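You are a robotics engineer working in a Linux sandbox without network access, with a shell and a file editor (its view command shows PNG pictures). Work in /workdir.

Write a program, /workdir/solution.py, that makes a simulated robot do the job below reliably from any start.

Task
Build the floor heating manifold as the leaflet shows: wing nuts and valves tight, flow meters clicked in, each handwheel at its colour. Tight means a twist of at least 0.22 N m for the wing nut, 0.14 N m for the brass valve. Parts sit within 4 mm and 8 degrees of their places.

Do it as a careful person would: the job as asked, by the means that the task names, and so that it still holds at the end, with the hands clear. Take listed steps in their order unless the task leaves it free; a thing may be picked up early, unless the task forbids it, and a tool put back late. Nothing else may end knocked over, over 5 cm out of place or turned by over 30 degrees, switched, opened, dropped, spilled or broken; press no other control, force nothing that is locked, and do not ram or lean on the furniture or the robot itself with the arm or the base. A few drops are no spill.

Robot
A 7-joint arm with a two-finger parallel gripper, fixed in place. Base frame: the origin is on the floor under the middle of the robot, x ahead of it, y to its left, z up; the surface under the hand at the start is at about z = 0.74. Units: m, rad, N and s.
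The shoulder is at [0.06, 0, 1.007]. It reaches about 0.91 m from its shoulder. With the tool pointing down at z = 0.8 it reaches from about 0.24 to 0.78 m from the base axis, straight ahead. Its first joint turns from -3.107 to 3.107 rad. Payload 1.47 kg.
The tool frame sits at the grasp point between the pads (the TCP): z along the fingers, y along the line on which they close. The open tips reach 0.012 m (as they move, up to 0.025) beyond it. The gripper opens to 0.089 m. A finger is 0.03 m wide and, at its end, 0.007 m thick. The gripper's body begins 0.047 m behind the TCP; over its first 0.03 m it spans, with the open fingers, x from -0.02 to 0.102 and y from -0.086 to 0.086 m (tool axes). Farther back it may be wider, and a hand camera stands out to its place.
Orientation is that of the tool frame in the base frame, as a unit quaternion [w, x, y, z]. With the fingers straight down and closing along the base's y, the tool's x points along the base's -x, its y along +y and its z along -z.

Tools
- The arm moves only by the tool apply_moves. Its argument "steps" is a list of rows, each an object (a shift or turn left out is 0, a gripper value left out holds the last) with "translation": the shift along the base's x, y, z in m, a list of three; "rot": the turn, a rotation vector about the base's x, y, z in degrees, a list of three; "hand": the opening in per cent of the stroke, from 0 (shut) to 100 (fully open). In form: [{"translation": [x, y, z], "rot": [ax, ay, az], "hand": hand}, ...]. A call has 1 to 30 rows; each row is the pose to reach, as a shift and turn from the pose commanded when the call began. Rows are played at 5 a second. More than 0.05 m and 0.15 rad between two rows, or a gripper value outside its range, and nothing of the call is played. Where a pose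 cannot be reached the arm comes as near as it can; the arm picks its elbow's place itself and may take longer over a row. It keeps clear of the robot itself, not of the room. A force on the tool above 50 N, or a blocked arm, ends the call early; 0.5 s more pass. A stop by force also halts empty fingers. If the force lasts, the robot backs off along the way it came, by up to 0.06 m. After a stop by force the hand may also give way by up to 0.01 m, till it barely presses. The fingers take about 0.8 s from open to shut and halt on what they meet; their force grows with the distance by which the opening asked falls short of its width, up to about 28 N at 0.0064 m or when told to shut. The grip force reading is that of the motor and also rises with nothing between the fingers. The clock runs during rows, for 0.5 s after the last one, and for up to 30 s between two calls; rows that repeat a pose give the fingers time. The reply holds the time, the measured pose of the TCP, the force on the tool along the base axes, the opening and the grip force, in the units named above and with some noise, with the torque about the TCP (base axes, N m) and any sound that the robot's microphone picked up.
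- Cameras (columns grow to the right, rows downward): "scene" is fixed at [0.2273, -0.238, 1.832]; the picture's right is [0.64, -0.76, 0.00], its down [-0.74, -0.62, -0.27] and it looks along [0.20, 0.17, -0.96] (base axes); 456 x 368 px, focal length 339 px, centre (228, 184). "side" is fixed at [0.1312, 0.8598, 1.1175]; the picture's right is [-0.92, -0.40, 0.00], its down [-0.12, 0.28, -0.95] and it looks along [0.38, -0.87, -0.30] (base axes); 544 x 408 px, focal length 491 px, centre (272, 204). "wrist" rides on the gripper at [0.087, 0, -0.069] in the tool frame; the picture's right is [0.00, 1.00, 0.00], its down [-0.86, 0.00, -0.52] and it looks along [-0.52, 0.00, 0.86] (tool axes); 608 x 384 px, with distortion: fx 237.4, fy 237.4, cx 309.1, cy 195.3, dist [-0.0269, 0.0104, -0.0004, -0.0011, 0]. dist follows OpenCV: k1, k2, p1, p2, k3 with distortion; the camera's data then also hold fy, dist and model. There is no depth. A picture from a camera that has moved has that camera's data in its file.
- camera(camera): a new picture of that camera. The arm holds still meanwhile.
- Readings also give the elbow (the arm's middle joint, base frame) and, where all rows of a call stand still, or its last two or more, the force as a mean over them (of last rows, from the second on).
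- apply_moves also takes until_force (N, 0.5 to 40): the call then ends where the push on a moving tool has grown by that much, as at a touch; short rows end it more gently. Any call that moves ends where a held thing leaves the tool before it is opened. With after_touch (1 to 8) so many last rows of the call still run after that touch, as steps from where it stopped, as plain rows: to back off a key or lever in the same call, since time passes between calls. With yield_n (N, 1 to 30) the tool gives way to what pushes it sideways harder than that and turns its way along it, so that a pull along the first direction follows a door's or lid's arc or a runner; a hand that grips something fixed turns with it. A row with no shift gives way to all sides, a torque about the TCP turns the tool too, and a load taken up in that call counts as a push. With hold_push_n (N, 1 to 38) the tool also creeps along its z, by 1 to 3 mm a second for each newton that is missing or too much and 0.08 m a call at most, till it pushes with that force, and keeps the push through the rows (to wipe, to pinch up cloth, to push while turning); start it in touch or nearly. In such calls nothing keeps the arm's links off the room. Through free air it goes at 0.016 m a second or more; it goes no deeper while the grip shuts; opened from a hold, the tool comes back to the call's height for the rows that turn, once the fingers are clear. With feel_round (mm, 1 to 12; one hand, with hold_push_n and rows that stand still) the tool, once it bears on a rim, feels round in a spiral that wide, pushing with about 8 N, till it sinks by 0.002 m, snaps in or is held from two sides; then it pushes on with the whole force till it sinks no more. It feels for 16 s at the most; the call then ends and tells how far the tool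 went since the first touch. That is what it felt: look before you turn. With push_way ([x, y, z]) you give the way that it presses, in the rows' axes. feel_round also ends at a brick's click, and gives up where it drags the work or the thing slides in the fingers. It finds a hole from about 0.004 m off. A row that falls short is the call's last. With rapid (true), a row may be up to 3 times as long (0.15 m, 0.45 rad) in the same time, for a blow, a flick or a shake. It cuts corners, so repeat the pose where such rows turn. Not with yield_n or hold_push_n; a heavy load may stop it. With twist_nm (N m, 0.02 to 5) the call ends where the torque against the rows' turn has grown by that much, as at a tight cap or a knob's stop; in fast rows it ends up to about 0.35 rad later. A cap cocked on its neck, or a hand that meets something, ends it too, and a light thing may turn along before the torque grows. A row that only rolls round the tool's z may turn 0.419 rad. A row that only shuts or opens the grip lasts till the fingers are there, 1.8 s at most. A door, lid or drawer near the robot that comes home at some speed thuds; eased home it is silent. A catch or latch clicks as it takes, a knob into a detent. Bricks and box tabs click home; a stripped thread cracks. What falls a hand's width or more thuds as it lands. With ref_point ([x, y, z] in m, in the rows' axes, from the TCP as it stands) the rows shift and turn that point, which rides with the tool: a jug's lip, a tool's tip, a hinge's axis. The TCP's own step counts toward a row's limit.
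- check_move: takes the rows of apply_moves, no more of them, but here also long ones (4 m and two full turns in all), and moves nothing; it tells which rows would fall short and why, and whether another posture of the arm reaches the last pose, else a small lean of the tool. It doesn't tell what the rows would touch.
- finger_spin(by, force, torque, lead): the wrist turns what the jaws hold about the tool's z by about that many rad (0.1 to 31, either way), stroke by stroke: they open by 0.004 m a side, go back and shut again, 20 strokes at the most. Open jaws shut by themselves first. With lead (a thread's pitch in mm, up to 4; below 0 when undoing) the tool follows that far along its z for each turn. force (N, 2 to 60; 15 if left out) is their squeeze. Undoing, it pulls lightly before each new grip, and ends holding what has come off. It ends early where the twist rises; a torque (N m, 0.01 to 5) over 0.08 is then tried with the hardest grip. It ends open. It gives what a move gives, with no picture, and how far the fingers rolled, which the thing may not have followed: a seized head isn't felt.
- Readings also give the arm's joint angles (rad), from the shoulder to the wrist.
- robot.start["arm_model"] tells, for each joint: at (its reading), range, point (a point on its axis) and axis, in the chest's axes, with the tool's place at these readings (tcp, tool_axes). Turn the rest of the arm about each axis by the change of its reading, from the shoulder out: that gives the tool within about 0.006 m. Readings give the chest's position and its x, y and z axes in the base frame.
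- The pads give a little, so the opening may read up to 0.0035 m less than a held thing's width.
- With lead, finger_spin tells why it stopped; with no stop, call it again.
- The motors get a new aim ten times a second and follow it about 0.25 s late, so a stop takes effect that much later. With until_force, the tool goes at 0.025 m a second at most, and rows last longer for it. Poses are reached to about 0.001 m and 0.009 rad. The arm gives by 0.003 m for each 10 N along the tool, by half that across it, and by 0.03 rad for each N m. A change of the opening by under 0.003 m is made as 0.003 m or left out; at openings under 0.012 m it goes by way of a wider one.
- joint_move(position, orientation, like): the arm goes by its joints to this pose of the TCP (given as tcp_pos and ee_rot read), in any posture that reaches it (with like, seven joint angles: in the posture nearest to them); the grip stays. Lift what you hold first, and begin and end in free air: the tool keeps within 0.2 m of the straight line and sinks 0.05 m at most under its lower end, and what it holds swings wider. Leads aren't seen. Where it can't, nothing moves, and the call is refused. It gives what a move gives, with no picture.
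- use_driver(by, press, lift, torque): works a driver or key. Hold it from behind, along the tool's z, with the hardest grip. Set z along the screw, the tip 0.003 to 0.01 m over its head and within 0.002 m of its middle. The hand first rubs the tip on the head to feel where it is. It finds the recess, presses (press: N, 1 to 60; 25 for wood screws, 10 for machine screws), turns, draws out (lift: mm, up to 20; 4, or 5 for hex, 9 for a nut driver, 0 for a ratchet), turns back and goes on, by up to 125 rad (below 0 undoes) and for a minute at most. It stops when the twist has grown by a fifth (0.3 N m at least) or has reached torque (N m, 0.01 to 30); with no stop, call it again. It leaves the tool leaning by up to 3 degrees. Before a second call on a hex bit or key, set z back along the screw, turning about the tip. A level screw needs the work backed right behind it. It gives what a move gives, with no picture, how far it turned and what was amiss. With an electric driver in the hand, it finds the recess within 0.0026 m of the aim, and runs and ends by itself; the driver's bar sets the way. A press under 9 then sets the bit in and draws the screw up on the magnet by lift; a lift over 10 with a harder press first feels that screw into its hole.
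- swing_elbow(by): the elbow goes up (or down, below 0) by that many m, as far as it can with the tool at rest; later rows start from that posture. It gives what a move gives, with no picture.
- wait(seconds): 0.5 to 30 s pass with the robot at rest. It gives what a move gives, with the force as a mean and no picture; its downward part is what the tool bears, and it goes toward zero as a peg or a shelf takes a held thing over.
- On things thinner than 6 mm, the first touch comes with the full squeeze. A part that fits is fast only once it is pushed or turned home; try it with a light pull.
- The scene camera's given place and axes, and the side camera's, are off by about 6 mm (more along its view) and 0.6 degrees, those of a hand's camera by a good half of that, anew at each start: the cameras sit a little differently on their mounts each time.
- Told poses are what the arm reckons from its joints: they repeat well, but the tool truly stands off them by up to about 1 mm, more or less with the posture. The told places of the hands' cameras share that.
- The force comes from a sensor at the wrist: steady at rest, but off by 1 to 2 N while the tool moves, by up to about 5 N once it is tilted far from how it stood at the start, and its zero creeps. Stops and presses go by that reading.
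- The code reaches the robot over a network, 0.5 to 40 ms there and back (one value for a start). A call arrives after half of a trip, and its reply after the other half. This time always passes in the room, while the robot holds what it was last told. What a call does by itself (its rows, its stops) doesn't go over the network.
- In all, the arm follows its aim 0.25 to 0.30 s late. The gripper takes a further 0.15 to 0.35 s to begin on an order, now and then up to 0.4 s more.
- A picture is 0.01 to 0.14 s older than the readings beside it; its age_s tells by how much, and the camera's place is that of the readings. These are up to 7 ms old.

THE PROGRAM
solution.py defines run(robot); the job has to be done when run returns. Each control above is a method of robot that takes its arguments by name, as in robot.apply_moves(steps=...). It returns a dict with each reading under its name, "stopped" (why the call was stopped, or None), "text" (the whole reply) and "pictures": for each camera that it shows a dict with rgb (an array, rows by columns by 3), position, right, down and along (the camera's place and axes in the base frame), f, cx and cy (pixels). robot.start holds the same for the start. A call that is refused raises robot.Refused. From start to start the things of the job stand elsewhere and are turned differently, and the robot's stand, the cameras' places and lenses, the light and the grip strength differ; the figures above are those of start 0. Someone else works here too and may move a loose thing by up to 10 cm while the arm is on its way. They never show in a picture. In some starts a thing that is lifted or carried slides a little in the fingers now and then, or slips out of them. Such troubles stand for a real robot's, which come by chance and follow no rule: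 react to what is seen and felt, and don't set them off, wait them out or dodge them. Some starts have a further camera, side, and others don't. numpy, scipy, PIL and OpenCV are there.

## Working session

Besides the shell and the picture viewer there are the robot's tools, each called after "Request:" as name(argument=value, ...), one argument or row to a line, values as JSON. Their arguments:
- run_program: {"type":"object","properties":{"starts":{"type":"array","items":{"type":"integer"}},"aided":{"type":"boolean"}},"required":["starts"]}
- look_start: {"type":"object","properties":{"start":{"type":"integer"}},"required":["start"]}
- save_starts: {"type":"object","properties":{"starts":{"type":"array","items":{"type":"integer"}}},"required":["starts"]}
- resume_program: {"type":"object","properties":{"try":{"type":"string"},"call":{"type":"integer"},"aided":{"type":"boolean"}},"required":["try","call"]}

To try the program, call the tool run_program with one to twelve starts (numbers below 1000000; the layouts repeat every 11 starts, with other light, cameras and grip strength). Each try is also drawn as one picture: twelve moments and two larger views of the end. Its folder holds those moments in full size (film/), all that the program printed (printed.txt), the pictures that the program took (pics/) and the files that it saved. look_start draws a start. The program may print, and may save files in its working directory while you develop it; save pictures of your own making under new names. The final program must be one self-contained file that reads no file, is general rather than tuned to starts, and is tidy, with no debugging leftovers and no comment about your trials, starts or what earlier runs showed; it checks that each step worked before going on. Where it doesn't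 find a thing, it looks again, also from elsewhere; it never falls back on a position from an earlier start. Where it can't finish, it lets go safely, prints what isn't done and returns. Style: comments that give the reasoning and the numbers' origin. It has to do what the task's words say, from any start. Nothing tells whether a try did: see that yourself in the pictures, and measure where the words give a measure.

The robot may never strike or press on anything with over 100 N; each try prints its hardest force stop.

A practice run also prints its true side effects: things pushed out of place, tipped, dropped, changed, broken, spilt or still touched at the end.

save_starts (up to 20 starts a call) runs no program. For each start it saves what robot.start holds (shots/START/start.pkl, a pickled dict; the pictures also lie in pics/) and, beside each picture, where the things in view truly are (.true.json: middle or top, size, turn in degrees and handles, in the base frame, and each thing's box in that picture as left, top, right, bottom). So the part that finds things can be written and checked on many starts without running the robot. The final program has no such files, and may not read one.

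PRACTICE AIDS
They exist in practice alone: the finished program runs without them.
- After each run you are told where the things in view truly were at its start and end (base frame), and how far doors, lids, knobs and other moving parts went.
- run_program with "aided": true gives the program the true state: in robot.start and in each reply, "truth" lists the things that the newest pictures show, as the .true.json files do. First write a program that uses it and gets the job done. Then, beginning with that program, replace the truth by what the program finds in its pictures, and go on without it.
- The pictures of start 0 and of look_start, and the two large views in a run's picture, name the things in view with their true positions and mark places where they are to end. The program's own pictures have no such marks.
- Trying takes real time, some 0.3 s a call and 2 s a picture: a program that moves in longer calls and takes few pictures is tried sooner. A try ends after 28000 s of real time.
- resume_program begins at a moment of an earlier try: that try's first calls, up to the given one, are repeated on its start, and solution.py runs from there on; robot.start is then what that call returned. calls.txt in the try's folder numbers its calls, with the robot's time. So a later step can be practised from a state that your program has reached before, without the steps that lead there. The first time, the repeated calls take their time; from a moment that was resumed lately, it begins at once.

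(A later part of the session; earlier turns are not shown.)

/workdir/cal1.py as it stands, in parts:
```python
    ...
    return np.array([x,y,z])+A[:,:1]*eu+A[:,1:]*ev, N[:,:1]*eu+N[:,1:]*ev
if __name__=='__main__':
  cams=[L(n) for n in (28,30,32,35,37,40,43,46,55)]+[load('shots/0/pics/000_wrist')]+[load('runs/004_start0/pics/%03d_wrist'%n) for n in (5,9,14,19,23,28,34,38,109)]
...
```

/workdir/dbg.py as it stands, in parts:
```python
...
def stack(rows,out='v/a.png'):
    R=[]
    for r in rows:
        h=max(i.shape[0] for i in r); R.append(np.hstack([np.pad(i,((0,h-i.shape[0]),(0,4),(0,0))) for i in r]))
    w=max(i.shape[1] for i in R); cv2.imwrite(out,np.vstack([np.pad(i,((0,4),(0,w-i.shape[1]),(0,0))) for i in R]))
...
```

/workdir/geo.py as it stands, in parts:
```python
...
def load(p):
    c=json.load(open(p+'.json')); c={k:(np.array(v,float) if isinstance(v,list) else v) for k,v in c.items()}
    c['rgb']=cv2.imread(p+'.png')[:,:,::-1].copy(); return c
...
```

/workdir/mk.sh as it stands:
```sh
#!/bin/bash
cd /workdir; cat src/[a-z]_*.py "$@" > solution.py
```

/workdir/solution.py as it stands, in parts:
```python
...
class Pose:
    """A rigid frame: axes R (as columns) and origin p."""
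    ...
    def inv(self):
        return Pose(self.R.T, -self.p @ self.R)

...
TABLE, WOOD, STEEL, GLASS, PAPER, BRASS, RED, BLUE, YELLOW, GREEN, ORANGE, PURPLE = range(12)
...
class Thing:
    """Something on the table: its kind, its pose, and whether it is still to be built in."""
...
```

```bash
cd /workdir && cat src/e_find.py t_collect.py dbg.py
```

```text
# ---------------------------------------------------------------- finding things

def lying(angle, roll=0):
    return turn(X * angle * DEG) @ turn(Z * roll * DEG)


# The ways in which each kind can rest on a flat top, and after how many degrees its look from above repeats.
RESTS = {
    "meter": [(lying(99), 360), (np.eye(3), 0)],
    "valve": [(lying(90), 360), (np.eye(3), 60)],
    "nut": [(lying(90), 360), (np.eye(3), 180)],
    "wheel": [(np.eye(3), 0), (lying(90), 180)],
    "strap": [(np.eye(3), 180)],
    "bar": [(np.eye(3), 360)],
    "rack": [(np.eye(3), 180)],
}
RACK_HOLES = np.array([(x, y, 9) for x in (-81, -27, 27, 81) for y in (-30, 30)]) * MM


def family(kind):
    return kind.split()[-1]


def sunk(thing, others):
    """How deep the thing reaches into one of the others."""
    near = [o for o in others if np.linalg.norm(o.middle - thing.middle) < o.shape.radius + thing.shape.radius]
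    return -min([0] + [o.shape.distance((o.pose.inv() @ thing.pose)(thing.shape.skin)).min() for o in near])


class Search:
    """Looks for things in a set of views, within a rectangle of the board's frame."""

    def __init__(self, views, board, things, low=(-0.65, -0.36), high=(0.7, 0.42)):
        self.views, self.board, self.things, self.low, self.high = views, board, things, np.array(low), np.array(high)

    def plan(self, material, height, cell):
        """How much the level at this height looks like the material, from above; unseen places count as 0."""
        x, y = np.meshgrid(*(np.arange(a, b, cell) for a, b in zip(self.low, self.high)))
        points = self.board(np.stack([x, y, np.full_like(x, height)], -1))
        total, weight = 0, 0.3
        for view in self.views:
            looks = view.sample(view.looks[material], points)
            seen = view.sample(np.ones_like(view.looks[0]), points) > 0.99
            seen[seen] = view.shows(points[seen])
            telling = seen & (looks > 0.2)
            seen[telling] = view.shows(points[telling], self.things)
            total, weight = total + looks * seen, weight + seen
        return (total / weight).astype(np.float32)

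    def guesses(self, kind, rest, period, count):
        """Poses at which the upper faces of the resting shape correlate best with the plans."""
        shape = SHAPES[kind]
        points, normals, materials = shape.faces
        lift = Z * -(shape.corners @ rest[2]).min() - rest @ shape.middle * [1, 1, 0]
        top = (normals @ rest[2] > 0.3) & ~shape.hides(rest[2] * 5, points)
        points, areas, materials = points[top] @ rest.T + lift, normals[top] @ rest[2], materials[top]
        cell = max(2.5 * MM, shape.spacing)
        half = int(shape.radius / cell) + 9
        plans = {m: self.plan(m, points[materials == m, 2].mean(), cell) for m in set(materials)}
        angles = np.arange(0, period or 1, max(4, min(20, 0.4 / shape.radius))) * DEG
        response = []
        for angle in angles:
            at = np.round(points @ turn(Z * angle)[:2].T / cell).astype(int) + half
            total = 0
            for m, plan in plans.items():
                kernel = np.zeros((2 * half + 1,) * 2, np.float32)
                np.add.at(kernel, tuple(at[materials == m].T[::-1]), areas[materials == m])
                kernel = cv2.GaussianBlur(kernel, (0, 0), 0.8) - cv2.GaussianBlur(kernel, (0, 0), 4)
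                total = total + cv2.filter2D(plan, -1, kernel / areas[materials == m].sum() ** 0.5)
            response.append(total)
        response, poses = np.array(response), []
        for _ in range(count):
            k, row, column = np.unravel_index(response.argmax(), response.shape)
            place = Pose(turn(Z * angles[k]), np.r_[self.low + cell * np.array([column, row]), 0])
            poses.append(self.board @ place @ Pose(rest, lift))
            # The same spot stays open for a clearly different turn: ends are easily mixed up from above.
            alike = np.abs(wrap(angles - angles[k], (period or 360) * DEG)) < 70 * DEG
            response[alike, max(row - 7, 0):row + 8, max(column - 7, 0):column + 8] = -np.inf
        return poses

    def find(self, kind, count=1, least=0.42):
        """The best matches of this kind, up to count of them, that stand clear of the known things."""
        trials = []
        for rest, period in RESTS[family(kind)]:
            for pose in self.guesses(kind, rest, period, 3 + 3 * count if period == 360 else 2 + count):
                thing = Thing(kind, pose)
                thing.pose = pose.shifted(Z * self.support(thing.middle))
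                trials.append((thing, on_table(4 * MM, min(0.25, 8 * MM / thing.shape.radius))))
        for rack in [t for t in self.things if t.kind == "rack" and kind in ("meter", "valve")]:
            trials += [(Thing(kind, rack.pose @ Pose(turn(Z * np.pi / 2), hole)), on_table(0.7 * MM, 0.3))
                       for hole in RACK_HOLES]
        for thing, freedom in trials:
            solid = [t for t in self.things if t.kind != "rack" or not self.in_rack(thing)]
            thing.score = fit(thing, self.best_views(thing), solid, freedom)[0]
        found = []
        for thing in sorted((t for t, _ in trials if t.score > 0.6 * least), key=lambda t: -t.score):
            if all(np.linalg.norm(thing.middle - t.middle) > 15 * MM for t in found):
                thing.score = self.settle(thing)
                if thing.score > least and sunk(thing, [t for t in self.things + found if t.kind != "rack"]) < 5 * MM:
                    found.append(thing)
        return sorted(found, key=lambda t: -t.score)[:count]

    def leaflet(self):
        """The leaflet, by its lower edge: paper just behind the edge, table before it and beyond its ends."""
        cell = 5 * MM
        plan, trials = self.plan(PAPER, 0, cell), []
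        kernel = np.zeros((121, 121), np.float32)
        kernel[54:66, 10:111], kernel[60:66, 18:103] = -1, 1
        for angle in range(-40, 41, 2):
            turned = cv2.warpAffine(kernel, cv2.getRotationMatrix2D((60, 60), -angle, 1), (121, 121))
            response = cv2.filter2D(plan, -1, turned / (kernel > 0).sum(), borderType=cv2.BORDER_CONSTANT)
            response[:int(-self.low[1] / cell)] = -1  # it stands behind the board
            trials.append((response.max(), angle, cv2.minMaxLoc(response)[3]))
        score, angle, at = max(trials)
        thing = Thing("leaflet", self.board @ Pose(turn(Z * angle * DEG), np.r_[self.low + cell * np.array(at), 0]), False)
        thing.score = score
        return [thing] if score > 0.25 else []

    def best_views(self, thing, count=3):
        views = [v for v in self.views if v.shows(thing.middle[None])[0]]
        return sorted(views, key=lambda v: np.linalg.norm(v.camera.p - thing.middle))[:count]

    def support(self, point):
        """The height of the wooden top under this point, 0 on the bare table."""
        for thing in self.things:
            if thing.kind in ("board", "rack") and thing.shape.distance(thing.pose.inv()(point)[None] * [1, 1, 0])[0] <= 0:
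                return thing.shape.hulls[0].max_bound[2]
        return 0.0

    def in_rack(self, thing):
        return any(t.kind == "rack" and np.linalg.norm(t.pose(RACK_HOLES) - thing.pose.p, axis=1).min() < 4 * MM
                   for t in self.things)

    def settle(self, thing):
        """Refines the pose; a part may also lean on something, if that fits clearly better."""
        views, others = self.best_views(thing), [t for t in self.things if t is not thing]
        angle = min(0.1, 2.5 * MM / thing.shape.radius)
        score = fit(thing, views, others, on_table(1.5 * MM, angle))[0]
        if len(views) < 2 or thing.kind == "rack" or self.in_rack(thing):
            return score
        leaning = Thing(thing.kind, thing.pose)
        for size in 2, 1.5, 0.7:
            better = fit(leaning, views, others, size * np.diag([angle] * 3 + [1.5 * MM] * 3), 6, 90)[0]
        if better < score + 0.09:
            return score
        thing.pose = leaning.pose
        return better - 0.05


CAMERA = Pose(np.array([[0, 1, 0], [-0.856, 0, -0.517], [-0.517, 0, 0.856]]).T, [0.087, 0, -0.069])
def gaze(target, azimuth, tilt, distance):
    R = tool_axes(azimuth, tilt)
    return Pose(R, target - R @ CAMERA(Z * distance))
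def run(robot):
    import pickle
    kin = Kinematics(robot.start); log = []; last = [robot.start]
    def jm(pose):
        q = kin.solve(pose)
        if q is None: print('no ik', pose.p); return False
        x, y, z, w = Rotation.from_matrix(pose.R).as_quat()
        try: r = robot.joint_move(position=pose.p.tolist(), orientation=[w, x, y, z], like=q.tolist())
        except robot.Refused as e: print('refused', e); return False
        last[0] = r
        if r['stopped']: print(r['stopped'])
        return True
    def look(tag):
        r = robot.camera(camera='wrist'); log.append((tag, r, last[0])); return View(r['pictures']['wrist'], Pose())
    board = None
    for name in 'wrist', 'scene':
        board = board or spot_board(View(robot.start['pictures'][name], Pose()), 0.74)
    for az in 40, 0, 80, -40:
        if board is None and jm(gaze(turn(Z * az * DEG) @ X * 0.5 + Z * 0.74, (az + 180) * DEG, -20 * DEG, 0.45)):
            board = spot_board(look('find'), 0.74)
    if board is None: print('no board'); return
    out = heading(board.p); views = []
    for az, tilt, d in (180, -31, 0.3), (180, 0, 0.24), (110, -5, 0.22), (45, -20, 0.26), (250, -5, 0.22), (315, -20, 0.26):
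        if jm(gaze(board((0, -0.02, 0.012)), out + az * DEG, tilt * DEG, d)):
            views.append(look('cal'))
            if len(views) == 1: board = spot_board(views[0], 0.74) or board
    try: board, mount = calibrate(views, board)
    except Trouble as e: print(e); mount = Pose()
    print(board.p.round(4), round(heading(board.R[:, 0]) / DEG, 2), (mount.p / MM).round(1), (turn_vector(mount.R) / DEG).round(2))
    for u, v in (-0.33, 0), (0, -0.12), (0.3, -0.12), (0.36, 0.05), (0.15, 0.12):
        p = board((u, v, 0))
        if jm(gaze(p, heading(p) + np.pi, -31 * DEG, 0.36)): look('survey')
    for u, v, da in (0.4, -0.16, 0), (0.25, -0.12, 40), (0.25, -0.03, -30), (0.38, 0.0, 0), (0.3, 0.06, 30), (0, -0.18, 0), (-0.27, -0.02, 0):
        p = board((u, v, 0.015))
        if jm(gaze(p, heading(p) + np.pi + da * DEG, -8 * DEG, 0.21)): look('close')
    pickle.dump(dict(log=log, start=robot.start, board=(board.R, board.p), mount=(mount.R, mount.p)), open('log.pkl', 'wb'))
    
from solution import *
import pickle, json
def rectv(v,F,xr,yr,z,sc=4,g=10):
    x=np.arange(xr[0]*sc,xr[1]*sc)/sc; y=np.arange(yr[1]*sc,yr[0]*sc,-1)/sc
    U,V=np.meshgrid(x,y); im=v.sample(v.rgb,F(np.stack([U,V,0*U+z],-1)*MM))[...,::-1]
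    im=np.ascontiguousarray(255*(np.clip(im,0,255)/255.)**0.85).astype('u1')
    for a in range(int(np.ceil(xr[0]/g))*g,xr[1],g):
        for b in range(int(np.ceil(yr[0]/g))*g,yr[1],g):
            cv2.circle(im,(int((a-xr[0])*sc),int((yr[1]-b)*sc)),1,(255,255,0) if a and b else (255,0,255),-1)
        if a%(2*g)==0: cv2.putText(im,str(a),(int((a-xr[0])*sc)-8,12),0,0.4,(0,255,255),1)
    for b in range(int(np.ceil(yr[0]/g))*g,yr[1],g):
        if b%(2*g)==0: cv2.putText(im,str(b),(0,int((yr[1]-b)*sc)+4),0,0.4,(0,255,255),1)
    return im
def stack(rows,out='v/a.png'):
    R=[]
    for r in rows:
        h=max(i.shape[0] for i in r); R.append(np.hstack([np.pad(i,((0,h-i.shape[0]),(0,4),(0,0))) for i in r]))
    w=max(i.shape[1] for i in R); cv2.imwrite(out,np.vstack([np.pad(i,((0,4),(0,w-i.shape[1]),(0,0))) for i in R]))
def loadpic(p):
    c=json.load(open(p+'.json')); c['rgb']=cv2.imread(p+'.png')[:,:,::-1].copy(); return c
import glob
RUNS=sorted(glob.glob('runs/012_start*'))+['runs/011_start13']
def loadrun(r):
    d=pickle.load(open(r+'/log.pkl','rb')); s=int(r.split('start')[1])%11
    log=[(x[0],x[1]['pictures']['wrist']) for x in d['log'] if x[0]!='find']
    return log,s
def truth(s):
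    T=[]
    for f in glob.glob(f'shots/{s}/pics/*.true.json'):
        for t in json.load(open(f))['things']:
            if not any(np.allclose(t['centre'],u['centre']) for u in T): T.append(t)
    return T
CAL=pickle.load(open('cal.pkl','rb'))
def runviews(r):
    log,s=loadrun(r); c=CAL[r]; m=Pose(c[2],c[3]); b=Pose(c[0],c[1])
    vs=[View(p,m) for t,p in log]
    for v,(t,p) in zip(vs,log):
        v.tag=t; v.opening=0.089
        v.tool=v.told@Pose(np.array([[0, 1, 0], [-0.856, 0, -0.517], [-0.517, 0, 0.856]]).T, [0.087, 0, -0.069]).inv()
    return vs,b,s
def draw(v,things,sc=2,col=(0,255,0),im=None):
    if im is None: im=cv2.resize(v.rgb[...,::-1].astype('u1'),None,fx=sc,fy=sc,interpolation=cv2.INTER_CUBIC)
    for t in things:
        P,T,a,b,L,M=t.shape.edges; eye=t.pose.inv()(v.camera.p); r=eye-P; fa,fb=(a*r).sum(1)>0,(b*r).sum(1)>0
        k=(fa!=fb)|(fa&fb&((a*b).sum(1)<.6)); P=P[k]; P=P[~t.shape.hides(eye,P)]
        for p in v.project(t.pose(P)):
            x,y=((p+.5)*sc).astype(int)
            if 0<=x<im.shape[1]-1 and 0<=y<im.shape[0]-1: im[y:y+1+(sc>4),x:x+1+(sc>4)]=col
    return im
def truething(t):
    n=t['name']; c=np.array(t['centre']); R=turn(Z*t['yaw']*DEG)
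    kind={'flow meter':'meter','brass valve':'valve','wing nut':'nut','clamp strap':'strap','blue return bar':'blue bar','red supply bar':'red bar'}.get(n) or n.replace('hand','')
    if t['tilt']>3: return Thing(kind,Pose(R,c-R@SHAPES[kind].middle)),False
    return Thing(kind,Pose(R,c-R@SHAPES[kind].middle)),True
def prep(r):
    vs,b,s=runviews(r)
    g=np.stack(np.meshgrid(np.r_[-500:-190:10,190:500:10],np.r_[-150:150:10],[0]),-1).reshape(-1,3)*MM
    cs=[v.sample(log_colour(v.rgb),b(g)[None])[0][v.shows(b(g))] for v in vs]
    tc=np.median(np.vstack([c for c,v in zip(cs,vs) if v.tag=='survey']),0)[:2]
    for v in vs: read_picture(v,tc)
    return vs,b,s,tc,cs
def crop(v,t,things=None,size=300,margin=1.25):
    px=v.project(t.pose(t.shape.corners)); c=(px.min(0)+px.max(0))/2; h=(px.max(0)-px.min(0)).max()/2*margin; sc=size/(2*h)
    A=np.array([[sc,0,size/2-sc*c[0]],[0,sc,size/2-sc*c[1]]]); im=cv2.warpAffine(v.rgb[...,::-1].astype('u1'),A,(size,size),flags=cv2.INTER_CUBIC)
    for t in things or [t]:
        s=Sighting(v,t,most=2000)
        for p in v.project(s.points[s.role==1])@A[:,:2].T+A[:,2]: cv2.circle(im,tuple(p.round().astype(int)),1,(255,255,0),-1)
    return im
```

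```bash
cd /workdir && cat t8.py && cat base.py | head -120 && ls runs shots start0/pics v | head -120
```

```text
from dbg import *
import time,sys
def one(r):
    vs,b,s,tc,cs=prep(r); sv=[v for v in vs if v.tag=='survey']; t0=time.time()
    things=[Thing('board',b,False)]; S=Search(sv,b,things); out=[]
    for kind,n in [('rack',1),('red bar',1),('blue bar',1),('strap',2)]+[(c+' wheel',1) for c in WHEEL_COLOURS]+[('meter',4),('valve',4),('nut',2)]:
        f=S.find(kind,n+1,0.3); things+=f[:n]; o=[]
        for t in f:
            T=[truething(x)[0] for x in truth(s)]; e=[np.linalg.norm(x.middle-t.middle) for x in T if x.kind==kind]
            e=min(e)*1000 if e else 99
            o.append('%.2f/%s/%d'%(t.score,'%.1f'%e if e<25 else '-',np.arccos(np.clip(t.pose.R[2,2],-1,1))/DEG))
        out.append(kind[:6]+' '+' '.join(o[:n])+(' ['+o[n]+']' if len(o)>n else ''))
    print(s,'%.0fs'%(time.time()-t0),'; '.join(out),flush=True)
    pickle.dump([(t.kind,t.pose.R,t.pose.p) for t in things],open(f'v/things{s}.pkl','wb'))
from multiprocessing import Pool
cv2.setNumThreads(1)
with Pool(2) as p: p.map(one,[RUNS[int(i)] for i in sys.argv[1:]] or RUNS,1)
import numpy as np, pickle
from scipy.spatial.transform import Rotation as Rot
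def qR(q): return Rot.from_quat([q[1],q[2],q[3],q[0]]).as_matrix()
def Rq(R):
    q=Rot.from_matrix(R).as_quat(); return [float(q[3]),float(q[0]),float(q[1]),float(q[2])]
def rv(v): return Rot.from_rotvec(v).as_matrix()
def Rz(a): return rv([0,0,a])
def Ry(a): return rv([0,a,0])
def Rx(a): return rv([a,0,0])
DOWN=np.diag([-1.,1,-1])
D=np.pi/180
class Arm:
    def __init__(s,robot):
        s.r=robot; s.last=robot.start
        s.p=np.array(robot.start['tcp_pos']); s.R=qR(robot.start['ee_rot']); s.n=0
    def sync(s):
        s.p=np.array(s.last['tcp_pos']); s.R=qR(s.last['ee_rot'])
    def go(s,p=None,R=None,hand=None,step=0.04,rstep=0.13,hold=0,**kw):
        p=s.p if p is None else np.array(p,float); R=s.R if R is None else R
        while True:
            d=p-s.p; w=Rot.from_matrix(R@s.R.T).as_rotvec()
            n=max(1,int(np.ceil(max(np.linalg.norm(d)/step,np.linalg.norm(w)/rstep))))
            m=min(n,30-hold)
            rows=[dict(translation=(d*i/n).tolist(),rot=(w*i/n/D).tolist()) for i in range(1,m+1)]
            if m==n: rows+=[dict(rows[-1]) for _ in range(hold)]
            if hand is not None:
                for r in rows: r['hand']=hand
            s.last=s.r.apply_moves(steps=rows,**kw)
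            if s.last['stopped']:
                print('stopped',s.last['stopped']); s.sync(); return s.last
            s.p=s.p+d*m/n; s.R=rv(w*m/n)@s.R
            if m==n: return s.last
    def pic(s,cam='wrist'):
        r=s.r.camera(camera=cam); return r['pictures'][cam]
    def lookat(s,target,R,dist):
        along=R@np.array([-0.517,0,0.856]); c=np.array(target)-along*dist
        return s.go(c-R@np.array([0.087,0,-0.069]),R)
class Kin:
    def __init__(s,start):
        m=start['arm_model']; s.at=np.array(m['at']); s.lo,s.hi=np.array(m['range']).T
        s.pt=np.array(m['point'])+np.array(start['chest position']); s.ax=np.array(m['axis']); s.ax/=np.linalg.norm(s.ax,axis=1)[:,None]
        s.tcp=np.array(m['tcp'])+np.array(start['chest position']); s.R0=np.array(m['tool_axes']).T
        s.K=np.array([np.cross(np.eye(3),a) for a in s.ax]); s.K2=s.K@s.K
    def fk(s,q):
        d=q-s.at; E=np.eye(3)+np.sin(d)[:,None,None]*s.K+(1-np.cos(d))[:,None,None]*s.K2
        R=np.eye(3); t=np.zeros(3); P=np.empty((7,3)); A=np.empty((7,3))
        for i in range(7):
            P[i]=R@s.pt[i]+t; A[i]=R@s.ax[i]; R=R@E[i]; t=P[i]-R@s.pt[i]
        return R@s.tcp+t,R@s.R0,P,A
    def ik(s,p,R,q,n=60):
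        q=np.array(q,float); lo,hi=s.lo+0.05,s.hi-0.05
        for i in range(n):
            t,Rt,P,A=s.fk(q); e=np.r_[p-t,0.3*Rot.from_matrix(R@Rt.T).as_rotvec(),-0.01*q[2]]
            J=np.vstack([np.cross(A,t-P).T,0.3*A.T,[0,0,0.01,0,0,0,0]])
            dq=np.linalg.solve(J.T@J+1e-4*np.eye(7),J.T@e); dq*=min(1,0.5/np.abs(dq).max())
            q=q+dq; q[6]=(q[6]+np.pi)%(2*np.pi)-np.pi; q=np.clip(q,lo,hi)
            if np.abs(dq).max()<1e-3: break
        return q if np.linalg.norm(e[:6])<1.5e-3 else None
    def solve(s,p,R):
        az=np.arctan2(p[1],p[0]-0.06)
        return s.ik(p,R,[az,0.2,0,1.8,0,1.4,0])
def tool(az,tilt=0):
    # camera looks toward azimuth az; tilt>0 points the fingers toward az (camera side down)
    return Rz(az)@Ry(-tilt)@DOWN
def jm(a,k,p,R):
    q=k.solve(np.array(p),R)
    if q is None: print('no ik',p); return False
    t=a.last['t']
    try: a.last=a.r.joint_move(position=list(map(float,p)),orientation=Rq(R),like=q.tolist())
    except a.r.Refused as e: print('refused',p,q.round(2),e); return False
    a.p=np.array(p,float);a.R=R
    print('jm %.1fs'%(a.last['t']-t),q.round(2),np.round(a.last['joint angles'],2),(np.array(a.last['tcp_pos'])-p).round(4),a.last['stopped'])
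    return True
def campose(target,R,dist):
    return np.array(target)-R@np.array([-0.517,0,0.856])*dist-R@np.array([0.087,0,-0.069])
def st(a,tag=''):
    l=a.last; print('%-10s t%.0f'%(tag,l['t']),l['tcp_pos'],'F',l['contact_force'],'T',l['wrist_torque'],'o',l['opening'],l['grasp_force'],'|',bool(l['stopped']),'|',' / '.join(x for x in l['text'].split('\n') if not x.startswith('stopped in row') and x.split(':')[0] not in ('t','tcp_pos','ee_rot','contact_force','wrist_torque','opening','grasp_force','joint angles','elbow','chest position','chest axes',"joints allow a turn about the tool's z of")))
def rel(a,d=(0,0,0),rot=(0,0,0),n=1,hold=0,hand=None,**kw):
    rows=[dict(translation=[float(x)*i/n for x in d],rot=[float(x)*i/n for x in rot]) for i in range(1,n+1)]
    rows+=[dict(rows[-1]) for _ in range(hold)]
    if hand is not None:
        for r in rows: r['hand']=hand
    a.last=a.r.apply_moves(steps=rows,**kw); a.sync(); return a.last
def to(a,p,R=None,hand=None,step=0.03):
    a.sync(); a.go(p,R,hand=hand,step=step,hold=1); a.sync()
    if np.linalg.norm(a.p-p)>0.0004: a.go(p,R,hold=1); a.sync()
def pct(w): return 100*w/0.089
def pick(a,k,p,R,w,up=0.93):
    p=np.array(p); a.sync(); a.go([a.p[0],a.p[1],max(up,a.p[2])],hand=pct(w)); jm(a,k,[p[0],p[1],up],R)
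    to(a,p-R[:,2]*0.04,R); to(a,p,R,step=0.01); st(a,'at'); rel(a,hand=0,hold=1); st(a,'grip'); rel(a,(0,0,0.03),n=3,hold=3); st(a,'lift'); a.pic(); a.go([a.p[0],a.p[1],up])
def over(a,k,p,R,up=0.93):
    jm(a,k,[p[0],p[1],up],R); to(a,np.array(p),R); st(a,'over'); a.pic()
BC=np.array([0.4746,0.0398,0])
def bp(u,v,z): return BC+np.array([v+u*0.0012,-u+v*0.0012,z])
def dirv(a,el=0): a=np.radians(a);el=np.radians(el); return np.array([np.cos(a)*np.cos(el),np.sin(a)*np.cos(el),np.sin(el)])
def tip(w): return 0.012-0.04204+np.sqrt(0.055**2-(0.035465-(0.0889-w)/2)**2)
def sidegrasp(C,ax,phi,e,w,width):
    n=np.array([0,0,1.])-ax*ax[2]; n/=np.linalg.norm(n); phi*=D
    z=-(ax*np.cos(phi)+n*np.sin(phi)); x=ax*np.sin(phi)-n*np.cos(phi); R=np.stack([x,np.cross(z,x),z],1)
    loc=np.array([0.015-e,0,tip(width)-w]); return C-R@loc,R,loc
def stand(a,k,xy,az,tilt,loc,h,w):
    R=tool(az*D,-tilt*D); p=np.array([xy[0],xy[1],0.74+h])-R@loc
    jm(a,k,[p[0],p[1],0.93],R); to(a,p+[0,0,0.006],R); st(a,'hover'); a.pic();a.pic('side'); print(a.last['elbow'],a.last['joint angles'])
    rel(a,(0,0,-0.012),n=12,until_force=2); st(a,'down'); print(p); rel(a,hand=pct(w),hold=1); st(a,'open'); a.pic(); rel(a,-R[:,2]*0.04+[0,0,0.01],n=2); a.pic(); a.go([a.p[0],a.p[1],0.93])
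runs:
002_start3
003_start0
004_start0
005_start0
006_start0
007_start0
008_start0
009_start0
010_start0
011_start12
011_start13
012_start22
012_start23
012_start25
012_start26
012_start27
012_start28
012_start29
012_start30
012_start31
012_start32

shots:
0
1
10
2
3
4
5
6
7
8
9

start0/pics:
000_scene.json
000_scene.png
000_side.json
000_side.png
000_wrist.json
000_wrist.png

v:
a.png
all_scene.png
all_side.png
all_wrist.png
b.png
l0.png
l1.png
l2.png
l3.png
things0.pkl
things1.pkl
things10.pkl
things2.pkl
things3.pkl
things4.pkl
things5.pkl
things6.pkl
things7.pkl
things8.pkl
things9.pkl
```

View /workdir/start0/pics/000_scene.png

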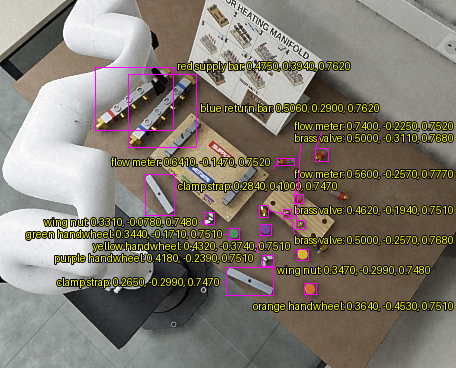

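View /workdir/start0/pics/000_side.png

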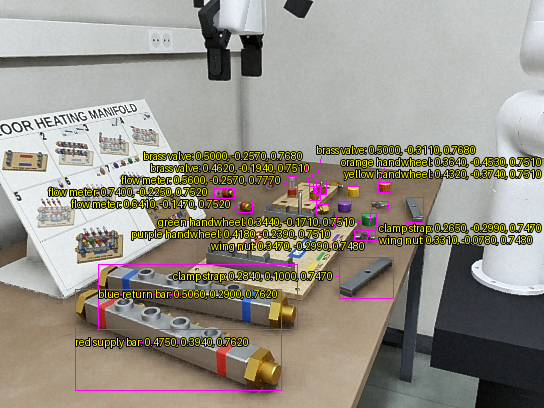

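```bash
cd /workdir && export OMP_NUM_THREADS=1 OPENBLAS_NUM_THREADS=1 && ./mk.sh && cat > plan.py <<'E'
from solution import *
import pickle
COL={TABLE:(60,60,60),WOOD:(140,190,220),STEEL:(170,170,170),GLASS:(220,200,200),PAPER:(250,250,250),BRASS:(30,150,200),RED:(0,0,220),BLUE:(220,60,0),YELLOW:(0,230,230),GREEN:(0,170,0),ORANGE:(0,120,255),PURPLE:(200,0,150)}
def planimg(things,board,sc=0.62,xr=(-0.52,0.56),yr=(-0.36,0.27),extra=[]):
    W,H=int((xr[1]-xr[0])*1000*sc),int((yr[1]-yr[0])*1000*sc); im=np.full((H,W,3),(70,90,110),'u1'); bi=board.inv()
    def px(p):
        q=bi(p); return np.stack([(q[...,0]-xr[0])*1000*sc,(yr[1]-q[...,1])*1000*sc],-1)
    pcs=[(t.pose(h.points),m) for t in things for h,m in zip(t.shape.hulls,t.shape.materials)]+extra
    for P,m in sorted(pcs,key=lambda x:x[0][:,2].max()):
        h=cv2.convexHull((px(P)*16).astype('i4')); cv2.fillConvexPoly(im,h,COL[m],cv2.LINE_AA,4); cv2.polylines(im,[h],True,(0,0,0),1,cv2.LINE_AA,4)
    c=px(np.array([0.06,0,0.74]))
    for r in 0.2,0.4,0.6,0.7: cv2.circle(im,tuple(c.astype(int)),int(r*1000*sc),(0,255,255),1,cv2.LINE_AA)
    return im
def layout(s):
    T=[Thing(k,Pose(R,p),k not in('board','rack')) for k,R,p in pickle.load(open(f'v/things{s}.pkl','rb'))]
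    return T,T[0].pose
if __name__=='__main__':
    from dbg import stack
    ims=[]
    for s in range(11):
        T,b=layout(s); im=planimg(T,b); cv2.putText(im,str(s),(5,20),0,0.7,(255,255,255),2); ims.append(im)
    stack([ims[i:i+3] for i in range(0,11,3)])
E
python3 plan.py
```

```text
(no output)
```

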